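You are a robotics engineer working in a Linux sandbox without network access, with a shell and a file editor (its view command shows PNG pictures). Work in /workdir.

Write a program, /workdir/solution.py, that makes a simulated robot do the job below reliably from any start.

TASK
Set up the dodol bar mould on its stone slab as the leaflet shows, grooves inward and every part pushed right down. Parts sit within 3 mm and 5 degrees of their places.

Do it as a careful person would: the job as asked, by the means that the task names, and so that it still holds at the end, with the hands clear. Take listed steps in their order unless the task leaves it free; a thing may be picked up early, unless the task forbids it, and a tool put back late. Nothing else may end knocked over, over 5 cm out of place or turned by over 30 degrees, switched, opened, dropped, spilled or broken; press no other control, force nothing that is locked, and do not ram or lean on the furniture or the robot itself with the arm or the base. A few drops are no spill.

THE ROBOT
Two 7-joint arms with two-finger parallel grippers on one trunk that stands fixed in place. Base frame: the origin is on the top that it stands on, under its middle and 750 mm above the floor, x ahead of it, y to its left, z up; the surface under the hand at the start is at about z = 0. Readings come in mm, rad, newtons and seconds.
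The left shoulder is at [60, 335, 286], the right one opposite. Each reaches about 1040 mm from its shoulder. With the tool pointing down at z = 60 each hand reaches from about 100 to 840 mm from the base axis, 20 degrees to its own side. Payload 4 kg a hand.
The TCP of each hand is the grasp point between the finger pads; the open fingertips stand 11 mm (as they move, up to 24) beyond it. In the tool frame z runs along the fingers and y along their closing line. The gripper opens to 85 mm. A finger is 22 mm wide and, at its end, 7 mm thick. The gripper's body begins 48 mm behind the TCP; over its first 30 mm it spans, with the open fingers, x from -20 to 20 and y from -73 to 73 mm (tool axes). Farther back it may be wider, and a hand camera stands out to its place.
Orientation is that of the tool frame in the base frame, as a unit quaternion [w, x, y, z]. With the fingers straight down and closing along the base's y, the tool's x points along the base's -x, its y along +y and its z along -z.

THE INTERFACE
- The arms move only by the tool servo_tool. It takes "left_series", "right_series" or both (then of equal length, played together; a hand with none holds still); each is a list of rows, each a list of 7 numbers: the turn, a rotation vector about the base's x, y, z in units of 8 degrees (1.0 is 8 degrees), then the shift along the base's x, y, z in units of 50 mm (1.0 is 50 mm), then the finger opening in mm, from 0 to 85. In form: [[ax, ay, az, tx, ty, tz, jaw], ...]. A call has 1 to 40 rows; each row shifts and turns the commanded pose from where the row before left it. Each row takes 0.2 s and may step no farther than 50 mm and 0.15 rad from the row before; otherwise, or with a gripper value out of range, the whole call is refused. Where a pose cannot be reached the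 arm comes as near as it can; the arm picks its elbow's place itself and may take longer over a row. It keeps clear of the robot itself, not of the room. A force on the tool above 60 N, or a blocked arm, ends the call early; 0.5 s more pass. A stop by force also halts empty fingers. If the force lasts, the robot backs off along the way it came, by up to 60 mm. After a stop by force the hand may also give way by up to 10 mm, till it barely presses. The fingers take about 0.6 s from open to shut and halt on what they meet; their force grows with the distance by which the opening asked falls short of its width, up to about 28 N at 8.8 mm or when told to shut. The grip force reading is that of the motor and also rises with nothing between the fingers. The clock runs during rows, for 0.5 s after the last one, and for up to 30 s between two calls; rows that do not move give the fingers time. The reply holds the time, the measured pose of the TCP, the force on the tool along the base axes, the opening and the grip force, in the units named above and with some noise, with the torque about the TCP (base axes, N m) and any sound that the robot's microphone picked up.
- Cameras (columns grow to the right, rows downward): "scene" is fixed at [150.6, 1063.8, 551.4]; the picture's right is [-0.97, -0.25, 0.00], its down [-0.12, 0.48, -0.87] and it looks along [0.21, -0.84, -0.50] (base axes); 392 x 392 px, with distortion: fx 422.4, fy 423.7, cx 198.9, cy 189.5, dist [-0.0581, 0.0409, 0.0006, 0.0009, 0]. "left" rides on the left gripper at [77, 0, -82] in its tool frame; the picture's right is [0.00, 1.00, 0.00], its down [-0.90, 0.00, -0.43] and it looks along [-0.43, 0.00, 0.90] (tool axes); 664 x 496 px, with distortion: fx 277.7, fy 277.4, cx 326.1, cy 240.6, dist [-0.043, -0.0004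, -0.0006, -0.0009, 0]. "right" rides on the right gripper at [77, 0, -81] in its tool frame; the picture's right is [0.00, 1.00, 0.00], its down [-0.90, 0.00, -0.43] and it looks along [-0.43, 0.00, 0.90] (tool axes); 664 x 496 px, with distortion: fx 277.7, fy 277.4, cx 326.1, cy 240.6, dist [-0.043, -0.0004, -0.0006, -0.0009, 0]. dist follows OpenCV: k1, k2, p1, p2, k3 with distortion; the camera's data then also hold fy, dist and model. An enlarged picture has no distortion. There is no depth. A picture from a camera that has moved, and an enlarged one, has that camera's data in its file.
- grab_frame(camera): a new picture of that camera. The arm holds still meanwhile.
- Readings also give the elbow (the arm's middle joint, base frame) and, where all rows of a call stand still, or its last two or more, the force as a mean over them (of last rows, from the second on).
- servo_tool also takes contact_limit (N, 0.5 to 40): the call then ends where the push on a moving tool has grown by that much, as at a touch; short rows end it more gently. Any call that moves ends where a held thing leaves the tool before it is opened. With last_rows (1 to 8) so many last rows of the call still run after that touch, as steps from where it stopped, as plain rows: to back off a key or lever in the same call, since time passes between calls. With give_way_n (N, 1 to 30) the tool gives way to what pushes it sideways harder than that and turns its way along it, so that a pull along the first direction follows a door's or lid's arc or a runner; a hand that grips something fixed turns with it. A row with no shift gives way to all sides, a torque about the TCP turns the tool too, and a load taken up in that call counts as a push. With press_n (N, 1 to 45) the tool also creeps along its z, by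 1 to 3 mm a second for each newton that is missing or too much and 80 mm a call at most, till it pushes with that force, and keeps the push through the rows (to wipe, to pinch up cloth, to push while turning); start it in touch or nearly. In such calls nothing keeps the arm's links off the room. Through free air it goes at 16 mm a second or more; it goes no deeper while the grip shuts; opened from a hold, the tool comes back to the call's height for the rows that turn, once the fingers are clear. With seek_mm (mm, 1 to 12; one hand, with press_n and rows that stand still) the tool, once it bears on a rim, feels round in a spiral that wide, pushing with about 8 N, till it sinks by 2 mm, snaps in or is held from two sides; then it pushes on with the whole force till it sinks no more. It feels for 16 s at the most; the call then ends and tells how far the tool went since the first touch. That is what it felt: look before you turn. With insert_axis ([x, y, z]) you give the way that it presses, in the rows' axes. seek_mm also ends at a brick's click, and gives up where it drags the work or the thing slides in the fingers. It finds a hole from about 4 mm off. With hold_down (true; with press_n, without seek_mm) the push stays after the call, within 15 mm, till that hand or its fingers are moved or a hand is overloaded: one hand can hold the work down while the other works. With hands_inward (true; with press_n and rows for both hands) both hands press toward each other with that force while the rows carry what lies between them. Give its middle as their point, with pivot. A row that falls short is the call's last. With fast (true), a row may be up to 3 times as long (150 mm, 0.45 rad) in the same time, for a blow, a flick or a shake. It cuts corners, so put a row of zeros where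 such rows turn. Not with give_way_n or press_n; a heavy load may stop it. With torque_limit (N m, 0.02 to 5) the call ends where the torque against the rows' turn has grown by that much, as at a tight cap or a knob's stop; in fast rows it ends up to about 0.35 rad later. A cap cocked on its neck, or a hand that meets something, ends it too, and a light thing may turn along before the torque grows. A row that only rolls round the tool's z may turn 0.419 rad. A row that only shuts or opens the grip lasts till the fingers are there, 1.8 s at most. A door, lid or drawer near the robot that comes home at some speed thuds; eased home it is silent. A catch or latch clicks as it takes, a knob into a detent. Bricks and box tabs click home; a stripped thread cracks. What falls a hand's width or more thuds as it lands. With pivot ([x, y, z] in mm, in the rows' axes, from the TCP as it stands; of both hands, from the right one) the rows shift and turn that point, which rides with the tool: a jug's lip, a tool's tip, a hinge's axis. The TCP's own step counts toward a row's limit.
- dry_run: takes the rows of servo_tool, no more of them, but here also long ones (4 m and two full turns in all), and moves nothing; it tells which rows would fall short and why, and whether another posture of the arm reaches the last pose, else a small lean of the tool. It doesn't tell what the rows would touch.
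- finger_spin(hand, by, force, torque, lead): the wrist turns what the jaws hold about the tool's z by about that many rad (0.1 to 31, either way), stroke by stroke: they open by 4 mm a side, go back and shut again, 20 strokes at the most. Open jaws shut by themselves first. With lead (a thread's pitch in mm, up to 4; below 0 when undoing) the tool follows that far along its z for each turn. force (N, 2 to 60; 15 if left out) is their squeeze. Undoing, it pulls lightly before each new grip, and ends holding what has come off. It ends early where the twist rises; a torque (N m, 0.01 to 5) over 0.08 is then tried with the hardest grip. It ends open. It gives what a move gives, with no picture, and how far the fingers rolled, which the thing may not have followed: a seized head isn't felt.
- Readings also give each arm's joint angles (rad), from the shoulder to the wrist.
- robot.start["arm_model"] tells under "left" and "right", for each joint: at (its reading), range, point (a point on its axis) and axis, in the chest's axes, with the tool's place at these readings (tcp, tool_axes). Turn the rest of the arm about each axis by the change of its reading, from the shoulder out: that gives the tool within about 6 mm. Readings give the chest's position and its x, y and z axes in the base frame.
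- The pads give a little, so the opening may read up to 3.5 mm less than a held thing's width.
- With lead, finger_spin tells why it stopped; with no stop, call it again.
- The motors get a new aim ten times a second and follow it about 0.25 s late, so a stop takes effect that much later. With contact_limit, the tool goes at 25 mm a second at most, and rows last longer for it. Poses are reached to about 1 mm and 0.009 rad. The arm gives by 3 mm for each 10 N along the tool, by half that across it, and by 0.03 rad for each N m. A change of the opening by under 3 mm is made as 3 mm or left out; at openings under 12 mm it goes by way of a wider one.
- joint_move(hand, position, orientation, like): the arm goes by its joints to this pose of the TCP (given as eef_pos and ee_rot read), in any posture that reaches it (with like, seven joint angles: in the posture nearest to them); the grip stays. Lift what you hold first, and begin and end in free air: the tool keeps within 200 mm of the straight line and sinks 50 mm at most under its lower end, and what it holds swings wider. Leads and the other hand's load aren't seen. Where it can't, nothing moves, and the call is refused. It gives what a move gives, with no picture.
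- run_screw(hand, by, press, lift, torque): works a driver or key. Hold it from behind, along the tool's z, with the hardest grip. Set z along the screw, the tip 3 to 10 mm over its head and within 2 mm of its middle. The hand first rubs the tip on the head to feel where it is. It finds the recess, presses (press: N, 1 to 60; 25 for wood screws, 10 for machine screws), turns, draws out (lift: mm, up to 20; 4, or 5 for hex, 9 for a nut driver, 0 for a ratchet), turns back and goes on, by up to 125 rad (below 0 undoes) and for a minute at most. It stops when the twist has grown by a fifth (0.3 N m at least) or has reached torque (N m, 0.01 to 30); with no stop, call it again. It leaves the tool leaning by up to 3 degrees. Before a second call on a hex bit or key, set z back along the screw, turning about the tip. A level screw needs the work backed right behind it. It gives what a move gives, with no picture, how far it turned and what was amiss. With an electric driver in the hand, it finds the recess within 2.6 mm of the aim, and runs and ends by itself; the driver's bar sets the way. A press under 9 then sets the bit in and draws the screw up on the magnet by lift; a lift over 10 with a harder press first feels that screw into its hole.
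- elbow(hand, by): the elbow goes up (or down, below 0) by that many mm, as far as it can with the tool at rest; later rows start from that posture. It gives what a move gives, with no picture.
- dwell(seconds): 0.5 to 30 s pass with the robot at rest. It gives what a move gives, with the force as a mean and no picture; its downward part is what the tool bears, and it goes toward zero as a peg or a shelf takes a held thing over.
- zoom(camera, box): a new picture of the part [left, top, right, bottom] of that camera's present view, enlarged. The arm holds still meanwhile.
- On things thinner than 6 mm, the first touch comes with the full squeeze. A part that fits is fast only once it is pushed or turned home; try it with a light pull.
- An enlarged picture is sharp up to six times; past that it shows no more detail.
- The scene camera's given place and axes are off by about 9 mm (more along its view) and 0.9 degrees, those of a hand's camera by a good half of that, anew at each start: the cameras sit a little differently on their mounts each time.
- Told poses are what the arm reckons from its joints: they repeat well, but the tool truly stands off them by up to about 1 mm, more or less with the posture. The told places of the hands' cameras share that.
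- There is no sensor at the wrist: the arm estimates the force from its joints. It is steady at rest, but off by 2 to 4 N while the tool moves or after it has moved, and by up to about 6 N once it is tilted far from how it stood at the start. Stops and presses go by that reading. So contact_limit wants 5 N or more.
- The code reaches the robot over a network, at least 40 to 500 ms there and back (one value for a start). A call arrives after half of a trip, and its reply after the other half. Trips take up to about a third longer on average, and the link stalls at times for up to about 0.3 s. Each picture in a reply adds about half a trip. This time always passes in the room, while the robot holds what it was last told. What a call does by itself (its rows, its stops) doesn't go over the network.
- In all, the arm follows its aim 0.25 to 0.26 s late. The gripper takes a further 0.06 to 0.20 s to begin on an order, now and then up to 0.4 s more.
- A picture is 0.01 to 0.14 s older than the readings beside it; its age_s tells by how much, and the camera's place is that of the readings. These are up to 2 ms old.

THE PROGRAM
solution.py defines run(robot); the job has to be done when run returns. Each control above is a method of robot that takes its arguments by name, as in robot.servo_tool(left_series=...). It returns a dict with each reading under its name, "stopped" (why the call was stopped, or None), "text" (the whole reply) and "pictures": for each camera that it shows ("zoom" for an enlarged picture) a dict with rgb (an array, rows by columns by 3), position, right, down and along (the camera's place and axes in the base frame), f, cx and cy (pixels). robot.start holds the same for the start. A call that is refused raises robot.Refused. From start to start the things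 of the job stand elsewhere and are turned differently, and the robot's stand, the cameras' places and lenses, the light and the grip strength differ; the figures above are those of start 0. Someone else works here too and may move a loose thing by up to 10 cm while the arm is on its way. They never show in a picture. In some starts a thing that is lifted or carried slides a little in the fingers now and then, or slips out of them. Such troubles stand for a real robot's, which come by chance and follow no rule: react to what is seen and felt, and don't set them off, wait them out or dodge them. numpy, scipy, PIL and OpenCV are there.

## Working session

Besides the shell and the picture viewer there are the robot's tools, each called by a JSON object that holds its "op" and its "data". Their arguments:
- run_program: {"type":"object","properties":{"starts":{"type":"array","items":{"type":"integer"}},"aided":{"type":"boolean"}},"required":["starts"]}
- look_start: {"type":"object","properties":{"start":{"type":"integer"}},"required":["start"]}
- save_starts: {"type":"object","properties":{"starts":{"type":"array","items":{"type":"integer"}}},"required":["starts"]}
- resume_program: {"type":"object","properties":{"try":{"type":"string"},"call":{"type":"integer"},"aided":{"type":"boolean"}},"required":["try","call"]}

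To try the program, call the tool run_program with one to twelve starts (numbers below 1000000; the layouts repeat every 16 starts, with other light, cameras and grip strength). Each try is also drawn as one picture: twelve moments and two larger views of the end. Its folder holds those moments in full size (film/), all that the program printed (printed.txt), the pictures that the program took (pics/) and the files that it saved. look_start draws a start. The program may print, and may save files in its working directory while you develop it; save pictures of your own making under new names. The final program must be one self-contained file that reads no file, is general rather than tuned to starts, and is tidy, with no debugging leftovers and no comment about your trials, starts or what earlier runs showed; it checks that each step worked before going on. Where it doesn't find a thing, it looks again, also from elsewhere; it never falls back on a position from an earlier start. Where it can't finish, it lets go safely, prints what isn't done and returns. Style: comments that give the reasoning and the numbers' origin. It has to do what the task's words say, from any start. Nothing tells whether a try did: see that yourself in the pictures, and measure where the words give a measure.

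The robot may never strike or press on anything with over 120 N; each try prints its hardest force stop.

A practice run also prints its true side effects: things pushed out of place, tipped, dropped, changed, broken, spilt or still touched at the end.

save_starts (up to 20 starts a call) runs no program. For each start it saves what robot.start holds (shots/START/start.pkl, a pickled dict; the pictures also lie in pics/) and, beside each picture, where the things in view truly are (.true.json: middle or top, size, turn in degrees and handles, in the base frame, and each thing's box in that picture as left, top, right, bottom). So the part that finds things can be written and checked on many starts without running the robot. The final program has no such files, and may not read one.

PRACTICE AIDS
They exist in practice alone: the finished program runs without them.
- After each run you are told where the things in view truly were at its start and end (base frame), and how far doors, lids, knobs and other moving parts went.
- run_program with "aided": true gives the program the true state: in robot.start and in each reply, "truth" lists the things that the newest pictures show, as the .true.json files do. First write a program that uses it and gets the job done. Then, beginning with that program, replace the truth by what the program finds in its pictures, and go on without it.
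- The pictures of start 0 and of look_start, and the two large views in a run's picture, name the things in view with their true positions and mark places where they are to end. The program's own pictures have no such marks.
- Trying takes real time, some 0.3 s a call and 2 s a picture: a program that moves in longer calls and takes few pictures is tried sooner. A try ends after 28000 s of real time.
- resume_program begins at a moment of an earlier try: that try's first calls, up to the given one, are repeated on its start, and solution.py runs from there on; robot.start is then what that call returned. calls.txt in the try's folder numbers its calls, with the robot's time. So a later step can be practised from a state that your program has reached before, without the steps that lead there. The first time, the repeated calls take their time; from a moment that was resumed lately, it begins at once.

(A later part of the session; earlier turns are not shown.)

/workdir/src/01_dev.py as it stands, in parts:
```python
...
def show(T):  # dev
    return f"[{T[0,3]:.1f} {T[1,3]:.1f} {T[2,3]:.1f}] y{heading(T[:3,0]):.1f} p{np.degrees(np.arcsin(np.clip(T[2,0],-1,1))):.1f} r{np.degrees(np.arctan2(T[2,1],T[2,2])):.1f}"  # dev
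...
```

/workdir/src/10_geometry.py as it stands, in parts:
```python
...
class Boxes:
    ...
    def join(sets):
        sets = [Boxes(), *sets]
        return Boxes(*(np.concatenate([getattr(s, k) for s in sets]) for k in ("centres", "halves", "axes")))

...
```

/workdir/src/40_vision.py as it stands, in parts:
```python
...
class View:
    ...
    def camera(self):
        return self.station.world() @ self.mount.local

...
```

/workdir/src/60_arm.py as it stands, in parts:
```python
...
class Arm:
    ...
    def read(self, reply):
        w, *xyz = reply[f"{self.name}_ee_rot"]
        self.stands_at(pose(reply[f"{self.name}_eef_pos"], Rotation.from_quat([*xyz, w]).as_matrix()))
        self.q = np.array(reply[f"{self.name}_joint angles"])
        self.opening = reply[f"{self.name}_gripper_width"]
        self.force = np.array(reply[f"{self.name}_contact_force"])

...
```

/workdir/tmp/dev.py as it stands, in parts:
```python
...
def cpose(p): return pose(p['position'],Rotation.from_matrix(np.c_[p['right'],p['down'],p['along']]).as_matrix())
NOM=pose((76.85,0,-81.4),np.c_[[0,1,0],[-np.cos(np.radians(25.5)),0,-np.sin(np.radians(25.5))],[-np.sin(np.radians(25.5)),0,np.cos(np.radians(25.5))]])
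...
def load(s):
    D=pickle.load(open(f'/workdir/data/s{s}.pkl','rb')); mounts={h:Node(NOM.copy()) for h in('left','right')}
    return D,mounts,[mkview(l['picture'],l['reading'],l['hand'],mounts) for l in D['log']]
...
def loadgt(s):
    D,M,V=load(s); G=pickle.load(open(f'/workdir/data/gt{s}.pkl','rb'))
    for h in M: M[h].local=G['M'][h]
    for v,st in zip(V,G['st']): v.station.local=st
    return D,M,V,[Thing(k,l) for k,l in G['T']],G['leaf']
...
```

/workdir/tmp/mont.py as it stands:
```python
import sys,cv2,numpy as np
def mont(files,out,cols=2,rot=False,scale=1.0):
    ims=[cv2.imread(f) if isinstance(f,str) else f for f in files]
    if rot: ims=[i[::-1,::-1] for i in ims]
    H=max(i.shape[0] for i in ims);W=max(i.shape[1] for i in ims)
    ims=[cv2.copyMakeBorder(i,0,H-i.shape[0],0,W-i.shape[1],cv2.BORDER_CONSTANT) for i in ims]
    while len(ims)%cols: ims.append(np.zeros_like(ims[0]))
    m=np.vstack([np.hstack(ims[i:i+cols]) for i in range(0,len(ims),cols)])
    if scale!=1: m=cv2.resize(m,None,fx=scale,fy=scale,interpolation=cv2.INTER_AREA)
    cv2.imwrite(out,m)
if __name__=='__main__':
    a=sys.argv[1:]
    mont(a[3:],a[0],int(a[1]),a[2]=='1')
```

View /workdir/runs/009_start14/film.png

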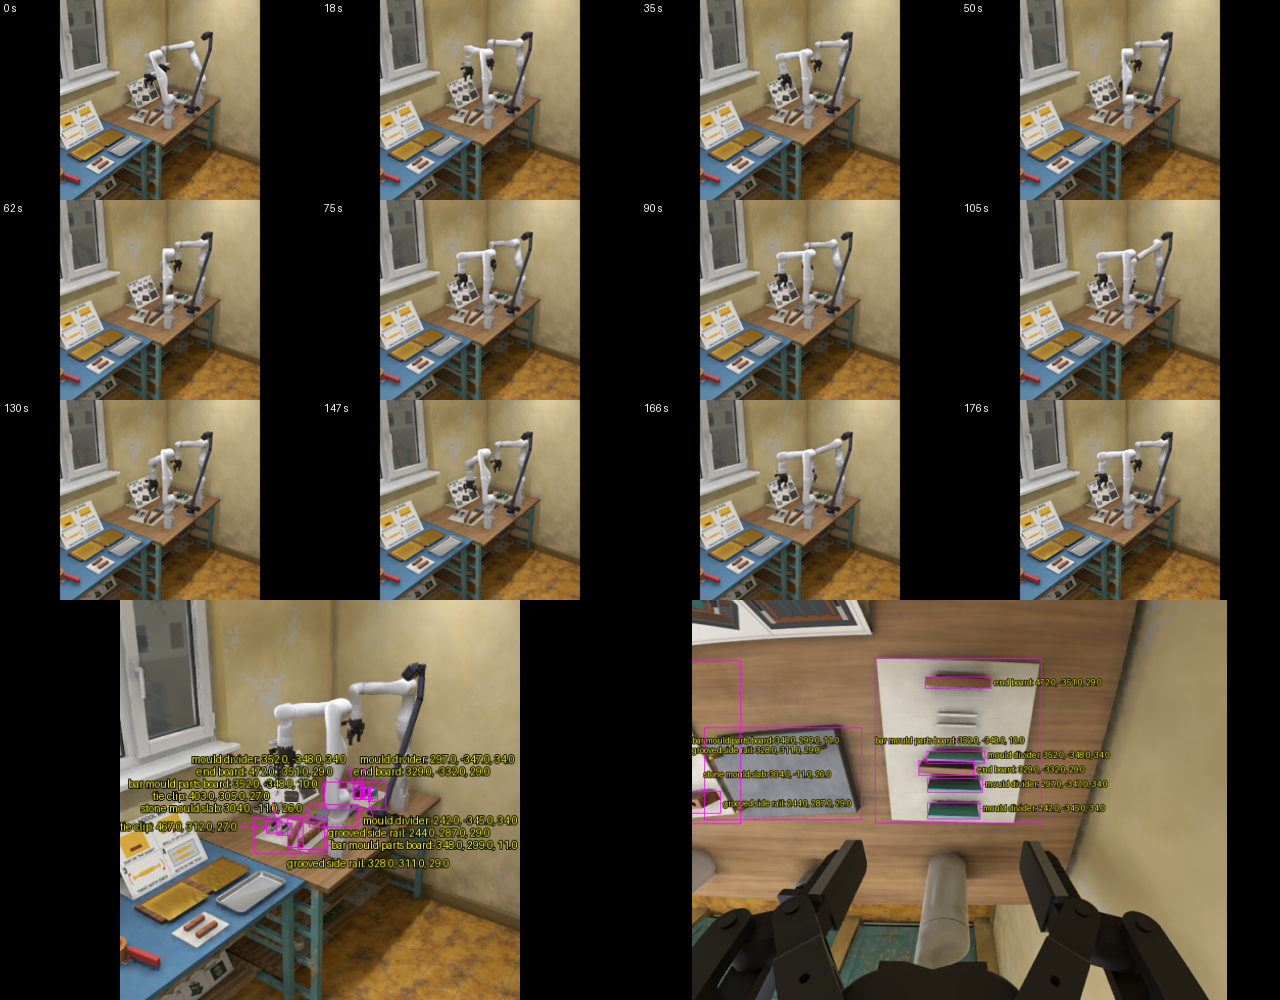

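```bash
cd /workdir && cat > tmp/gtl.py <<'E'
exec(open('/workdir/tmp/dev.py').read())
for s in range(16):
    G=pickle.load(open(f'/workdir/data/gt{s}.pkl','rb'))
    print(s, G['leaf'] if not hasattr(G['leaf'],'shape') else show(G['leaf']))
    for k,l in G['T']: print('   ',k,show(l))
E
OMP_NUM_THREADS=1 python tmp/gtl.py | awk '{printf "%s", $0; if (NR%2==0) print ""; else printf " | "}' | head -130; cat runs/009_start14/printed.txt | tail -30
```

```text
0 {'name': 'bar mould leaflet', 'centre': [637.0, 269.0, 133.0], 'size': [420.0, 193.0, 265.0], 'yaw': -92.0, 'tilt': 0, 'foot_top_z': [0.0, 265.0]} |     slab [401.8 192.3 26.3] y-94.4 p0.1 r0.1
    rail [161.7 503.5 26.8] y-52.5 p2.8 r2.9 |     rail [529.6 462.4 17.0] y-92.0 p-0.0 r-69.7
    end board [403.6 -130.2 29.0] y-98.7 p0.1 r-0.2 |     end board [531.8 -165.1 6.0] y97.7 p-0.1 r-90.4
    divider [234.9 -104.6 35.4] y-98.3 p0.5 r-0.8 |     divider [289.6 -112.9 34.0] y-98.5 p0.4 r-0.0
    divider [344.3 -121.2 34.1] y-98.7 p0.2 r-0.1 |     clip [293.9 541.9 25.0] y104.6 p0.4 r0.9
    clip [383.8 464.7 26.8] y-65.9 p1.5 r3.0 |     tray [344.8 487.9 8.1] y-0.1 p0.1 r0.0
    tray [344.1 -120.9 8.1] y-8.6 p0.1 r-0.1 | 1 {'name': 'bar mould leaflet', 'centre': [625.0, 2.0, 133.0], 'size': [420.0, 193.0, 265.0], 'yaw': -89.0, 'tilt': 0, 'foot_top_z': [0.0, 265.0]}
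    slab [396.7 -54.8 27.0] y-92.6 p-0.0 r0.0 |     rail [238.8 316.7 29.9] y-99.6 p-0.2 r-0.1
    rail [312.7 216.4 29.9] y79.4 p0.1 r-0.3 |     end board [367.6 -436.7 29.6] y-4.6 p0.0 r-0.7
    end board [454.0 -299.3 30.0] y-3.9 p0.1 r-0.5 |     divider [240.0 -363.0 34.8] y-89.2 p0.2 r0.6
    divider [295.2 -362.5 35.1] y-89.3 p0.8 r-0.2 |     divider [350.4 -361.9 36.1] y-89.4 p0.8 r-0.9
    clip [370.8 235.8 27.8] y-90.7 p0.1 r-0.1 |     clip [443.2 263.8 28.0] y-117.5 p-0.2 r-0.5
    tray [350.4 -361.4 8.3] y0.7 p0.1 r-0.1 |     tray [316.0 236.7 8.8] y-0.8 p-0.0 r0.0
2 {'name': 'bar mould leaflet', 'centre': [625.0, 22.0, 133.0], 'size': [420.0, 193.0, 265.0], 'yaw': -90.0, 'tilt': 0, 'foot_top_z': [0.0, 265.0]} |     slab [291.3 -46.6 26.3] y13.4 p-0.0 r-0.2
    rail [237.9 324.6 27.6] y75.0 p-0.4 r0.7 |     rail [291.6 338.2 27.9] y79.7 p-0.2 r-0.4
    end board [423.6 -407.6 30.0] y161.8 p-0.1 r1.0 |     end board [465.4 -247.5 29.4] y133.8 p-0.6 r0.0
    divider [289.1 -312.2 34.9] y-90.2 p-0.3 r0.4 |     divider [344.0 -312.3 37.0] y-90.2 p0.0 r-1.3
    clip [392.8 369.4 24.7] y-88.5 p1.8 r0.2 |     clip [389.9 257.9 24.1] y-176.8 p-0.3 r-0.6
    tray [343.6 -312.1 8.3] y-0.1 p0.0 r-0.2 |     tray [320.9 332.5 6.8] y-10.5 p0.1 r-0.0
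    divider [233.4 -312.1 34.8] y-89.8 p1.0 r-0.4 | 3 {'name': 'bar mould leaflet', 'centre': [630.0, -213.0, 133.0], 'size': [420.0, 193.0, 265.0], 'yaw': -90.0, 'tilt': 0, 'foot_top_z': [0.0, 265.0]}
    slab [375.9 -218.8 25.7] y5.3 p-0.0 r-0.1 |     rail [131.7 132.1 25.3] y-61.7 p2.2 r2.6
    rail [312.1 114.6 28.6] y80.7 p-0.0 r-0.2 |     end board [314.1 -448.1 28.6] y174.4 p-0.2 r0.5
    end board [481.1 -556.4 27.4] y-90.4 p-0.1 r-0.1 |     divider [250.9 -554.6 35.2] y-90.5 p1.0 r-0.1
    divider [306.1 -555.1 34.6] y-90.6 p1.1 r-0.1 |     divider [361.0 -555.7 33.8] y-90.8 p-0.4 r0.1
    clip [411.4 170.2 24.4] y-1.2 p0.0 r0.2 |     clip [467.6 11.8 24.1] y-110.2 p-0.0 r0.1
    tray [360.8 -555.0 6.9] y-0.4 p0.0 r-0.1 |     tray [341.5 109.6 7.3] y-9.4 p-0.1 r0.1
4 {'name': 'bar mould leaflet', 'centre': [641.0, -40.0, 133.0], 'size': [420.0, 193.0, 265.0], 'yaw': -90.0, 'tilt': 0, 'foot_top_z': [0.0, 265.0]} |     slab [380.4 0.1 26.0] y-85.4 p0.0 r0.1
    rail [201.9 380.4 28.3] y-74.9 p0.1 r-0.3 |     rail [327.8 312.7 28.5] y92.1 p0.0 r-0.4
    end board [304.6 -191.0 28.5] y164.0 p-0.1 r0.3 |     end board [509.4 -271.0 19.7] y-88.7 p-0.4 r-0.3
    divider [233.9 -312.1 34.8] y-89.9 p0.8 r-0.2 |     divider [288.9 -312.3 34.1] y-90.0 p0.9 r-0.7
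    divider [344.4 -312.3 34.7] y-90.4 p0.8 r-0.7 |     clip [384.8 312.6 26.2] y-94.2 p0.1 r-0.3
    clip [480.9 294.8 24.2] y17.6 p-7.4 r2.2 |     tray [344.3 -311.8 7.3] y0.0 p0.1 r-0.1
    tray [330.0 316.8 7.2] y-4.2 p0.0 r0.0 | 5 {'name': 'bar mould leaflet', 'centre': [588.0, -48.0, 133.0], 'size': [420.0, 193.0, 265.0], 'yaw': -88.0, 'tilt': 0, 'foot_top_z': [0.0, 265.0]}
    slab [296.0 -57.9 26.2] y-97.7 p-0.0 r0.0 |     rail [99.8 235.8 27.3] y8.8 p2.8 r0.2
    rail [267.6 259.9 28.9] y87.3 p-0.0 r-0.2 |     end board [372.0 -368.2 29.0] y-89.9 p0.3 r0.3
    end board [404.0 -310.8 28.9] y-92.7 p-0.1 r0.7 |     divider [201.1 -368.4 34.6] y-89.8 p0.8 r-1.2
    divider [256.6 -368.3 33.9] y-90.0 p0.5 r-0.2 |     divider [310.9 -368.5 35.7] y-90.2 p0.4 r-2.4
    clip [352.6 255.6 26.8] y-92.9 p-0.2 r0.7 |     clip [455.8 333.7 21.2] y-3.0 p-3.6 r-2.6
    tray [311.8 -367.9 7.4] y0.1 p0.1 r-0.1 |     tray [297.6 258.4 8.1] y-2.8 p0.0 r0.1
6 {'name': 'bar mould leaflet', 'centre': [634.0, -224.0, 133.0], 'size': [420.0, 193.0, 265.0], 'yaw': -89.0, 'tilt': 0, 'foot_top_z': [0.0, 265.0]} |     slab [358.0 -239.1 25.7] y-173.0 p0.0 r0.0
    rail [141.9 87.2 26.4] y52.4 p2.7 r-1.1 |     rail [328.2 106.5 28.5] y-92.7 p0.1 r-0.1
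    end board [384.6 -622.8 27.9] y149.7 p0.1 r0.4 |     end board [468.1 -529.8 27.0] y-93.7 p-0.6 r-0.4
    divider [237.9 -514.6 35.1] y-93.5 p0.8 r-0.8 |     divider [293.2 -518.5 33.6] y-93.9 p0.6 r-0.3
    divider [348.1 -522.3 35.9] y-94.0 p0.7 r-1.9 |     clip [390.0 158.2 26.1] y-78.3 p0.1 r-0.5
    clip [492.9 193.0 21.1] y118.4 p3.8 r0.4 |     tray [336.0 147.1 7.8] y11.6 p0.1 r0.2
    tray [347.9 -521.7 6.7] y-3.8 p0.0 r0.0 | 7 {'name': 'bar mould leaflet', 'centre': [639.0, -154.0, 133.0], 'size': [420.0, 193.0, 265.0], 'yaw': -91.0, 'tilt': 0, 'foot_top_z': [0.0, 265.0]}
    slab [377.7 -106.2 26.2] y-92.1 p0.1 r-0.0 |     rail [154.1 139.4 26.9] y61.3 p2.4 r-3.9
    rail [299.6 229.0 28.3] y92.2 p-0.1 r-0.5 |     end board [413.6 -532.1 29.1] y-95.3 p0.5 r0.3
    end board [452.9 -378.5 28.9] y-103.3 p-0.2 r0.4 |     divider [234.1 -450.8 34.9] y-88.7 p0.5 r0.1
    divider [289.1 -449.7 34.4] y-88.7 p1.2 r-0.5 |     divider [344.6 -448.5 34.5] y-89.0 p0.1 r0.1
    clip [444.2 169.3 20.6] y19.9 p-4.0 r1.5 |     clip [476.5 253.8 24.3] y159.7 p8.2 r2.1
    tray [344.3 -448.1 7.8] y1.3 p0.1 r-0.2 |     tray [329.4 229.9 7.1] y2.2 p-0.0 r0.0
8 {'name': 'bar mould leaflet', 'centre': [626.0, -12.0, 133.0], 'size': [420.0, 193.0, 265.0], 'yaw': -88.0, 'tilt': 0, 'foot_top_z': [0.0, 265.0]} |     slab [299.7 -64.9 26.6] y9.3 p0.0 r-0.1
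    rail [201.2 243.5 29.1] y-99.9 p0.1 r0.3 |     rail [290.0 270.7 29.1] y87.9 p-0.1 r-0.4
    end board [387.4 -335.5 29.2] y73.9 p0.4 r-0.3 |     end board [330.0 -278.6 29.0] y-111.6 p-0.0 r0.4
    divider [237.8 -398.6 34.5] y-92.6 p0.4 r0.1 |     divider [293.1 -401.2 35.1] y-93.0 p0.1 r0.0
    divider [348.1 -403.7 36.5] y-92.7 p0.4 r-0.8 |     clip [361.2 283.0 26.9] y-97.9 p0.3 r0.2
    clip [448.6 268.4 25.5] y-18.7 p-8.1 r-4.9 |     tray [306.8 290.5 7.9] y-7.9 p-0.1 r0.1
    tray [347.9 -403.4 7.7] y-2.6 p0.1 r-0.1 | 9 {'name': 'bar mould leaflet', 'centre': [636.0, 14.0, 133.0], 'size': [420.0, 193.0, 265.0], 'yaw': -90.0, 'tilt': 0, 'foot_top_z': [0.0, 265.0]}
    slab [358.6 -19.6 25.5] y-179.9 p0.0 r-0.0 |     rail [246.1 352.4 28.5] y76.6 p-0.0 r0.5
    rail [336.8 327.7 28.3] y71.7 p-0.0 r0.0 |     end board [429.6 -399.9 27.3] y-124.5 p-0.0 r0.2
    end board [512.2 -260.6 25.9] y179.8 p8.1 r0.8 |     divider [233.7 -312.0 35.0] y-89.9 p1.0 r-0.8
    divider [288.7 -312.1 33.4] y-89.7 p0.9 r-0.8 |     divider [344.1 -312.2 33.7] y-90.1 p0.8 r-0.5
    clip [398.8 293.8 26.0] y-97.8 p0.0 r-0.2 |     clip [508.8 373.1 20.2] y13.5 p-3.7 r-2.3
    tray [344.0 -311.7 6.2] y0.1 p0.0 r0.0 |     tray [344.0 301.5 7.2] y-7.8 p-0.0 r0.1
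10 {'name': 'bar mould leaflet', 'centre': [634.0, -43.0, 133.0], 'size': [420.0, 193.0, 265.0], 'yaw': -92.0, 'tilt': 0, 'foot_top_z': [0.0, 265.0]} |     slab [405.2 -108.1 26.4] y-81.8 p0.0 r0.1
    rail [146.3 214.2 27.6] y161.3 p-3.1 r-0.3 |     rail [298.2 211.4 28.7] y81.0 p-0.1 r-0.4
    end board [427.9 -462.0 29.2] y-100.8 p0.3 r0.5 |     end board [511.4 -363.3 21.5] y88.9 p-0.1 r0.0
    divider [234.0 -411.8 34.9] y-90.0 p0.4 r0.2 |     divider [289.0 -412.0 34.4] y-90.0 p1.1 r-0.7
    divider [344.5 -412.1 35.0] y-90.2 p0.7 r-0.2 |     clip [378.6 119.4 15.7] y-137.0 p-0.4 r-94.1
    clip [460.1 281.4 21.6] y94.7 p-4.7 r1.7 |     tray [344.4 -411.6 7.9] y-0.0 p0.2 r-0.1
    tray [327.5 206.9 7.7] y-9.0 p0.1 r-0.0 | 11 {'name': 'bar mould leaflet', 'centre': [636.0, -15.0, 133.0], 'size': [420.0, 193.0, 265.0], 'yaw': -88.0, 'tilt': 0, 'foot_top_z': [0.0, 265.0]}
    slab [278.7 -13.4 26.4] y-22.0 p0.0 r-0.1 |     rail [137.8 236.6 28.0] y-9.2 p3.3 r1.2
    rail [289.3 288.8 28.2] y96.7 p-0.2 r-0.1 |     end board [403.3 -431.0 28.8] y-80.4 p0.2 r0.1
    end board [485.3 -400.2 28.7] y27.6 p0.1 r-0.5 |     divider [236.2 -348.7 34.6] y-85.4 p0.4 r-0.0
    divider [291.2 -344.1 34.3] y-85.5 p-0.0 r0.0 |     divider [345.9 -339.7 36.0] y-85.6 p0.5 r-1.1
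    clip [356.7 298.5 26.5] y-83.4 p0.3 r0.5 |     clip [412.3 314.1 26.3] y-83.6 p0.3 r-0.8
    tray [346.0 -339.2 7.6] y4.8 p0.0 r-0.1 |     tray [302.0 292.2 7.1] y6.6 p-0.1 r-0.0
12 {'name': 'bar mould leaflet', 'centre': [588.0, -44.0, 133.0], 'size': [420.0, 193.0, 265.0], 'yaw': -90.0, 'tilt': 0, 'foot_top_z': [0.0, 265.0]} |     slab [292.0 -71.3 27.2] y159.8 p-0.1 r0.1
    rail [149.3 198.9 29.4] y98.1 p-0.0 r0.2 |     rail [252.0 241.0 29.4] y79.4 p-0.1 r-0.1
    end board [299.0 -306.8 30.5] y-168.5 p-0.3 r0.9 |     end board [404.9 -460.1 30.6] y-118.3 p-0.2 r1.4
    divider [190.8 -387.8 36.5] y-88.3 p2.0 r-1.4 |     divider [246.2 -386.1 34.7] y-88.4 p0.6 r-0.1
    divider [301.5 -384.8 35.2] y-88.9 p-0.0 r0.3 |     clip [341.9 229.1 27.3] y-90.6 p-0.0 r0.4
    clip [450.4 263.7 21.1] y161.8 p3.6 r-1.0 |     tray [286.9 229.7 8.2] y-0.5 p0.1 r0.0
    tray [301.6 -384.4 9.0] y1.5 p0.1 r-0.3 | 13 {'name': 'bar mould leaflet', 'centre': [632.0, -41.0, 133.0], 'size': [420.0, 193.0, 265.0], 'yaw': -91.0, 'tilt': 0, 'foot_top_z': [0.0, 265.0]}
    slab [367.3 -11.5 25.3] y-88.3 p0.0 r-0.2 |     rail [104.5 145.1 20.5] y-26.5 p-0.1 r-0.3
    rail [302.0 298.0 27.7] y85.5 p-0.0 r-0.3 |     end board [471.2 -401.5 27.6] y167.5 p-0.0 r0.8
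    end board [466.2 -263.9 27.8] y-167.8 p-0.0 r0.7 |     divider [240.7 -332.0 34.6] y-85.9 p0.7 r-0.1
    divider [295.8 -327.9 34.1] y-86.0 p0.9 r-0.3 |     divider [350.8 -323.9 36.3] y-86.2 p0.8 r-1.7
    clip [380.1 313.1 25.2] y-112.5 p0.6 r-0.7 |     clip [464.7 285.4 25.2] y-98.5 p-0.1 r-0.0
    tray [350.6 -323.5 7.0] y4.2 p-0.0 r-0.1 |     tray [331.7 295.9 7.0] y-4.5 p-0.2 r0.0
14 {'name': 'bar mould leaflet', 'centre': [637.0, -3.0, 133.0], 'size': [420.0, 193.0, 265.0], 'yaw': -90.0, 'tilt': 0, 'foot_top_z': [0.0, 265.0]} |     slab [304.1 -10.1 26.2] y94.0 p-0.0 r-0.0
    rail [243.6 287.5 28.3] y96.6 p-0.1 r0.1 |     rail [327.6 312.3 28.7] y-65.9 p0.0 r-0.0
    end board [329.5 -332.3 28.6] y-92.5 p-0.1 r0.6 |     end board [472.1 -350.5 27.9] y-91.3 p-0.3 r-0.4
    divider [241.7 -345.3 34.9] y-91.2 p0.9 r0.2 |     divider [296.6 -346.8 34.0] y-91.8 p0.4 r-0.4
    divider [351.8 -347.8 36.1] y-91.4 p0.6 r-0.8 |     clip [402.9 305.7 26.3] y-83.4 p0.1 r0.1
    clip [467.7 313.2 26.5] y-83.5 p0.3 r-0.5 |     tray [348.0 299.5 7.2] y6.5 p0.0 r0.1
    tray [351.7 -347.5 7.5] y-1.3 p0.1 r-0.1 | 15 {'name': 'bar mould leaflet', 'centre': [627.0, 113.0, 133.0], 'size': [420.0, 193.0, 265.0], 'yaw': -91.0, 'tilt': 0, 'foot_top_z': [0.0, 265.0]}
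    slab [335.6 94.7 26.3] y-97.2 p0.1 r0.0 |     rail [189.2 519.0 27.6] y53.7 p3.2 r-4.5
    rail [317.4 398.1 28.7] y85.9 p-0.1 r-0.3 |     end board [405.1 -212.2 29.5] y-90.0 p0.2 r-0.3
    end board [395.2 -303.3 29.6] y13.6 p0.1 r-0.0 |     divider [234.4 -212.2 35.5] y-89.7 p1.0 r-0.8
    divider [289.7 -212.3 34.5] y-90.0 p0.6 r-0.1 |     divider [344.9 -212.2 35.0] y-90.1 p0.5 r-0.3
    clip [406.2 488.2 21.2] y82.7 p-4.4 r-1.5 |     clip [363.7 442.9 24.4] y87.6 p0.2 r-0.7
    tray [344.8 -212.0 7.9] y0.0 p0.1 r-0.2 |     tray [347.1 396.1 7.5] y-4.1 p0.2 r-0.0
[   93 p27]    slide [-0.6   0.1  -0.1  -0.01  0.16  0.14] pic [-0.43 -0.24  0.14 -0.01  0.23  0.09]
[  100 p30] after jm [ 0.3   0.7   0.1  -0.23  0.23 -0.11] pic [ 1.64  0.75 -0.27 -0.15  0.21 -0.08]
[  100 p30]    dwell [ 0.4   0.4   0.2  -0.11  0.23 -0.11] pic [ 1.65  0.79 -0.28 -0.12  0.2  -0.09]
[  100 p30]    slide [ 0.1  -0.1  -0.   -0.11  0.34 -0.11] pic [ 1.64  0.68  0.13 -0.15  0.21 -0.11]
[  104 p33] after jm [-0.1  -0.1   0.3   0.15  0.07  0.12] pic [ 1.41 -0.14  0.08  0.12  0.03  0.22]
[  104 p33]    dwell [-0.2  -0.1   0.2   0.15  0.07  0.23] pic [ 1.38 -0.07 -0.01  0.12  0.04  0.25]
[  104 p33]    slide [-0.2  -0.1  -0.1   0.19  0.18  0.23] pic [ 1.23  0.02 -0.58  0.1   0.08  0.23]
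[  109 p36] after jm [ 0.   -0.   -0.1   0.09 -0.07 -0.02] pic [ 1.17 -0.43 -0.42  0.03 -0.06  0.1 ]
[  109 p36]    dwell [-0.1  -0.   -0.2   0.09 -0.07  0.14] pic [ 1.15 -0.43 -0.42  0.03 -0.07  0.12]
[  109 p36]    slide [ 0.2  -0.6  -0.2   0.09 -0.07  0.14] pic [ 1.07 -0.83 -0.32  0.03 -0.05  0.08]
t: 175.8
left_eef_pos: [379.9, 319.4, 339.5]
left_ee_rot: [-0.003, 1.0, -0.002, 0.0]
left_contact_force: [0.0, 0.9, -1.4]
left_wrist_torque: [-0.03, -0.14, -0.12]
left_gripper_width: 85.2
left_finger_force: 0.1
left_joint angles: [0.168, 0.023, 0.138, 1.731, 0.002, 1.388, -0.026]
left_elbow: [71.0, 334.0, 706.0]
right_eef_pos: [379.9, -340.2, 340.7]
right_ee_rot: [-0.001, 1.0, 0.001, 0.0]
right_contact_force: [-0.3, -0.4, 0.8]
right_wrist_torque: [0.24, 0.03, 0.01]
right_gripper_width: 85.2
right_finger_force: 0.0
right_joint angles: [0.04, 0.023, 0.082, 1.728, -0.003, 1.391, 0.044]
right_elbow: [70.0, -334.9, 705.9]
chest position: [0.1, 0.0, 285.9]
chest axes: [[1.0, 0.0, 0.0], [0.0, 1.0, 0.0], [0.0, 0.0, 1.0]]
{'position': array([ 404.1, -286.2,  311.5]), 'right': array([-0.98, -0.17, -0.  ]), 'down': array([-0.16,  0.89,  0.43]), 'along': array([-0.07,  0.42, -0.9 ]), 'f': 277.7, 'cx': 326.1, 'cy': 240.6, 'fy': 277.4, 'dist': array([-0.04, -0.  , -0.  , -0.  ,  0.  ]), 'model': 'radial', 'age_s': 0.093}
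```

```bash
cd /workdir && ls runs/004_start14/pics | head -80; cat runs/004_start14/calls.txt | cut -c1-150 | head -70; cat tmp/mont.py
```

```text
000_left.json
000_left.png
000_right.json
000_right.png
000_scene.json
000_scene.png
002_left.json
002_left.png
003_zoom.json
003_zoom.png
005_left.json
005_left.png
008_left.json
008_left.png
010_left.json
010_left.png
013_left.json
013_left.png
014_zoom.json
014_zoom.png
016_left.json
016_left.png
017_zoom.json
017_zoom.png
021_left.json
021_left.png
022_zoom.json
022_zoom.png
024_left.json
024_left.png
025_zoom.json
025_zoom.png
028_left.json
028_left.png
029_zoom.json
029_zoom.png
031_left.json
031_left.png
032_zoom.json
032_zoom.png
036_left.json
036_left.png
038_left.json
038_left.png
042_left.json
042_left.png
043_zoom.json
043_zoom.png
047_right.json
047_right.png
048_zoom.json
048_zoom.png
049_zoom.json
049_zoom.png
051_right.json
051_right.png
052_zoom.json
052_zoom.png
061_left.json
061_left.png
063_left.json
063_left.png
065_left.json
065_left.png
068_left.json
068_left.png
069_right.json
069_right.png
072_right.json
072_right.png
073_zoom.json
073_zoom.png
074_zoom.json
074_zoom.png
075_zoom.json
075_zoom.png
079_right.json
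079_right.png
081_right.json
081_right.png
1 2.0 s servo_tool
2 2.2 s grab_frame
3 2.5 s zoom
4 4.4 s servo_tool
5 4.6 s grab_frame
6 7.2 s servo_tool
7 7.3 s grab_frame
8 11.6 s servo_tool
9 11.8 s grab_frame
10 14.6 s servo_tool
11 14.8 s grab_frame
12 15.1 s zoom
13 18.7 s servo_tool
14 18.9 s grab_frame
15 19.2 s zoom
16 22.8 s servo_tool
17 23.9 s servo_tool
18 24.1 s grab_frame
19 24.4 s zoom
20 25.8 s servo_tool
21 26.0 s grab_frame
22 26.3 s zoom
23 28.2 s servo_tool
24 28.4 s grab_frame
25 28.7 s zoom
26 30.6 s servo_tool
27 30.8 s grab_frame
28 31.1 s zoom
29 34.5 s servo_tool
30 36.0 s servo_tool
31 36.1 s grab_frame
32 37.7 s servo_tool
33 37.9 s grab_frame
34 39.5 s servo_tool
35 43.2 s servo_tool
36 43.4 s grab_frame
37 43.7 s zoom
38 45.7 s servo_tool
39 49.8 s servo_tool
40 50.0 s grab_frame
41 50.3 s zoom
42 50.6 s zoom
43 54.0 s servo_tool
44 54.2 s grab_frame
45 54.5 s zoom
46 56.5 s servo_tool
47 58.0 s servo_tool
48 59.4 s servo_tool
49 60.7 s servo_tool
50 65.8 s servo_tool
51 67.1 s servo_tool
52 67.3 s grab_frame
53 68.8 s servo_tool
54 69.0 s grab_frame
55 70.6 s servo_tool
56 70.8 s grab_frame
57 73.4 s servo_tool
58 73.6 s grab_frame
59 73.9 s grab_frame
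60 76.2 s servo_tool
61 76.3 s grab_frame
62 76.7 s zoom
63 77.0 s zoom
64 77.3 s zoom
65 79.6 s servo_tool
66 81.5 s servo_tool
67 81.7 s grab_frame
68 83.7 s servo_tool
69 83.9 s grab_frame
70 85.9 s servo_tool
import sys,cv2,numpy as np
def mont(files,out,cols=2,rot=False,scale=1.0):
    ims=[cv2.imread(f) if isinstance(f,str) else f for f in files]
    if rot: ims=[i[::-1,::-1] for i in ims]
    H=max(i.shape[0] for i in ims);W=max(i.shape[1] for i in ims)
    ims=[cv2.copyMakeBorder(i,0,H-i.shape[0],0,W-i.shape[1],cv2.BORDER_CONSTANT) for i in ims]
    while len(ims)%cols: ims.append(np.zeros_like(ims[0]))
    m=np.vstack([np.hstack(ims[i:i+cols]) for i in range(0,len(ims),cols)])
    if scale!=1: m=cv2.resize(m,None,fx=scale,fy=scale,interpolation=cv2.INTER_AREA)
    cv2.imwrite(out,m)
if __name__=='__main__':
    a=sys.argv[1:]
    mont(a[3:],a[0],int(a[1]),a[2]=='1')
```

```bash
cd /workdir/runs/004_start14/pics && python ../../../tmp/mont.py /workdir/tmp/a.png 3 0 022_zoom.png 036_left.png 042_left.png 068_left.png 072_right.png 074_zoom.png; python - <<'E'
import cv2
im=cv2.imread('/workdir/tmp/a.png'); cv2.imwrite('/workdir/tmp/a.png',cv2.resize(im,None,fx=.75,fy=.75,interpolation=cv2.INTER_AREA)); print(im.shape)
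E
```

```text
(996, 1992, 3)
```

View /workdir/tmp/a.png

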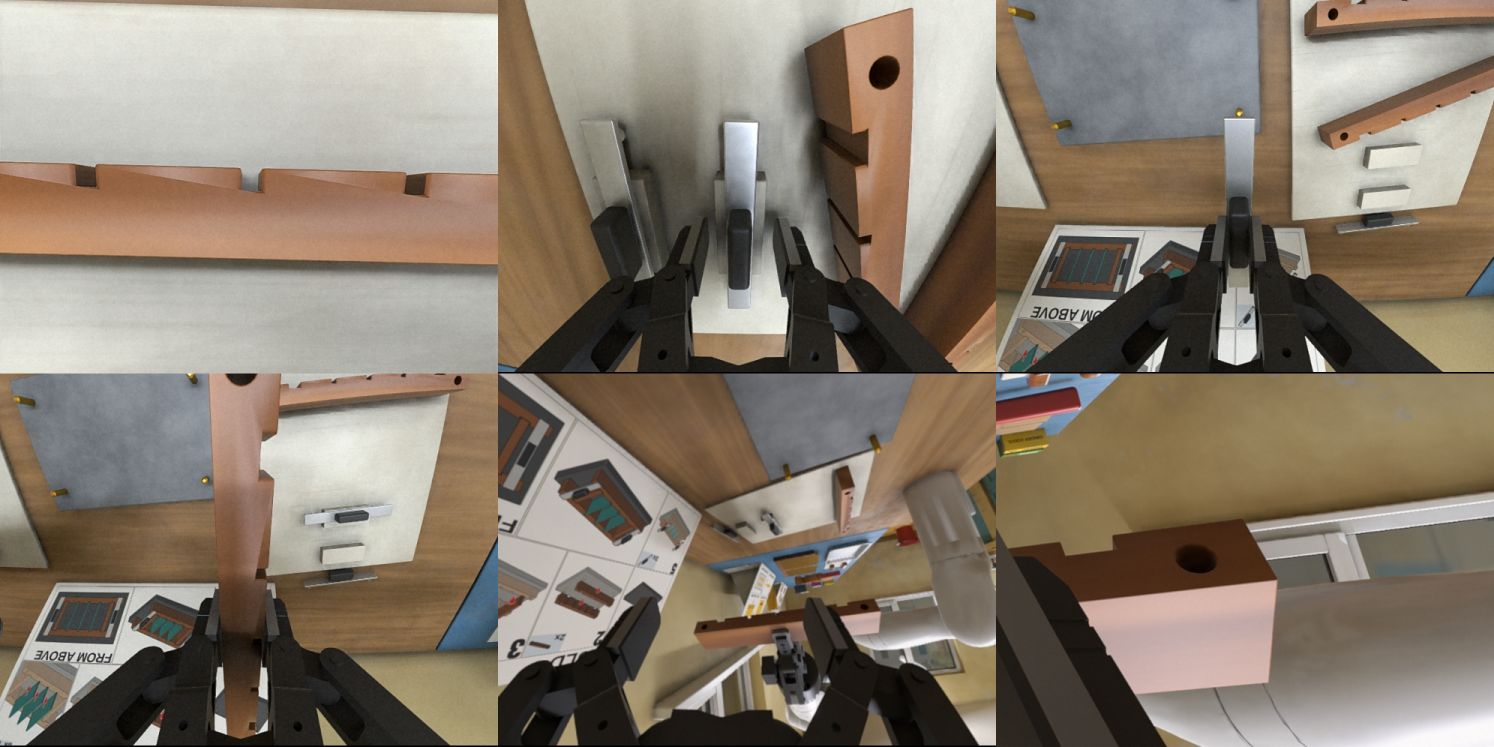

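```bash
cd /workdir && cat > tmp/t11.py <<'E'
exec(open('/workdir/tmp/dev.py').read())
for s in (0,3,5,9,14):
    D,M,V,T,leaf=loadgt(s)
    for h in ('left','right'):
        L=[(l,v) for l,v in zip(D['log'],V) if l['hand']==h]
        A=np.concatenate([np.c_[np.eye(3),cpose(l['picture'])[:3,:3]] for l,v in L])
        out=[]
        for name,y in (('cam-read',[cpose(l['picture'])[:3,3]-np.array(l['reading'][h+'_eef_pos']) for l,v in L]),
                       ('fit-read',[v.camera()[:3,3]-np.array(l['reading'][h+'_eef_pos']) for l,v in L]),
                       ('fit-cam',[v.camera()[:3,3]-cpose(l['picture'])[:3,3] for l,v in L])):
            y=np.concatenate(y); x=np.linalg.lstsq(A,y,rcond=None)[0]; r=y-A@x
            out.append(f"{name} b={x[:3]} rms={r.std():.2f}"+(f" mount={cpose(L[0][0]['picture'])[:3,:3].T@np.zeros(3)+NOM[:3,:3]@x[3:]}" if name=='cam-read' else ''))
        print(s,h,len(L),' | '.join(out))
E
OMP_NUM_THREADS=1 python tmp/t11.py
```

```text
0 left 9 cam-read b=[ 0.05  0.09 -0.05] rms=0.11 mount=[ 76.95   0.   -81.44] | fit-read b=[-0.1   0.38  1.44] rms=0.25 | fit-cam b=[-0.15  0.29  1.49] rms=0.25
0 right 9 cam-read b=[-0.43  0.59 -0.22] rms=0.12 mount=[ 77.06  -0.06 -81.88] | fit-read b=[-0.28  0.31  0.08] rms=0.27 | fit-cam b=[ 0.15 -0.27  0.3 ] rms=0.23
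3 left 9 cam-read b=[-0.1   0.19  0.03] rms=0.20 mount=[ 76.19  -0.04 -79.7 ] | fit-read b=[-0.23  0.41  1.21] rms=0.25 | fit-cam b=[-0.13  0.22  1.19] rms=0.23
3 right 9 cam-read b=[-0.58  0.44 -0.5 ] rms=0.15 mount=[ 76.79  -0.04 -82.07] | fit-read b=[-0.4   0.16  2.07] rms=0.21 | fit-cam b=[ 0.18 -0.28  2.57] rms=0.22
5 left 9 cam-read b=[ 0.26  0.08 -0.9 ] rms=0.16 mount=[ 76.79  -0.01 -82.29] | fit-read b=[0.34 0.32 0.57] rms=0.30 | fit-cam b=[0.08 0.24 1.47] rms=0.25
5 right 9 cam-read b=[0.02 0.91 0.62] rms=0.13 mount=[ 76.96   0.08 -81.07] | fit-read b=[-0.08  0.69  0.54] rms=0.21 | fit-cam b=[-0.09 -0.22 -0.08] rms=0.18
9 left 9 cam-read b=[-0.23  0.12 -0.64] rms=0.13 mount=[ 76.83  -0.01 -82.09] | fit-read b=[-0.27  0.23  0.67] rms=0.27 | fit-cam b=[-0.05  0.11  1.31] rms=0.27
9 right 9 cam-read b=[-0.83 -0.59  0.36] rms=0.12 mount=[ 76.96  -0.05 -81.42] | fit-read b=[-0.73 -0.69  1.29] rms=0.22 | fit-cam b=[ 0.1  -0.11  0.93] rms=0.21
14 left 9 cam-read b=[ 0.14 -0.07 -0.82] rms=0.15 mount=[ 76.73   0.12 -82.28] | fit-read b=[0.13 0.18 0.45] rms=0.23 | fit-cam b=[-0.01  0.25  1.27] rms=0.20
14 right 9 cam-read b=[0.84 0.41 0.96] rms=0.18 mount=[ 77.07   0.05 -80.84] | fit-read b=[0.86 0.14 2.13] rms=0.19 | fit-cam b=[ 0.02 -0.27  1.17] rms=0.20
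```

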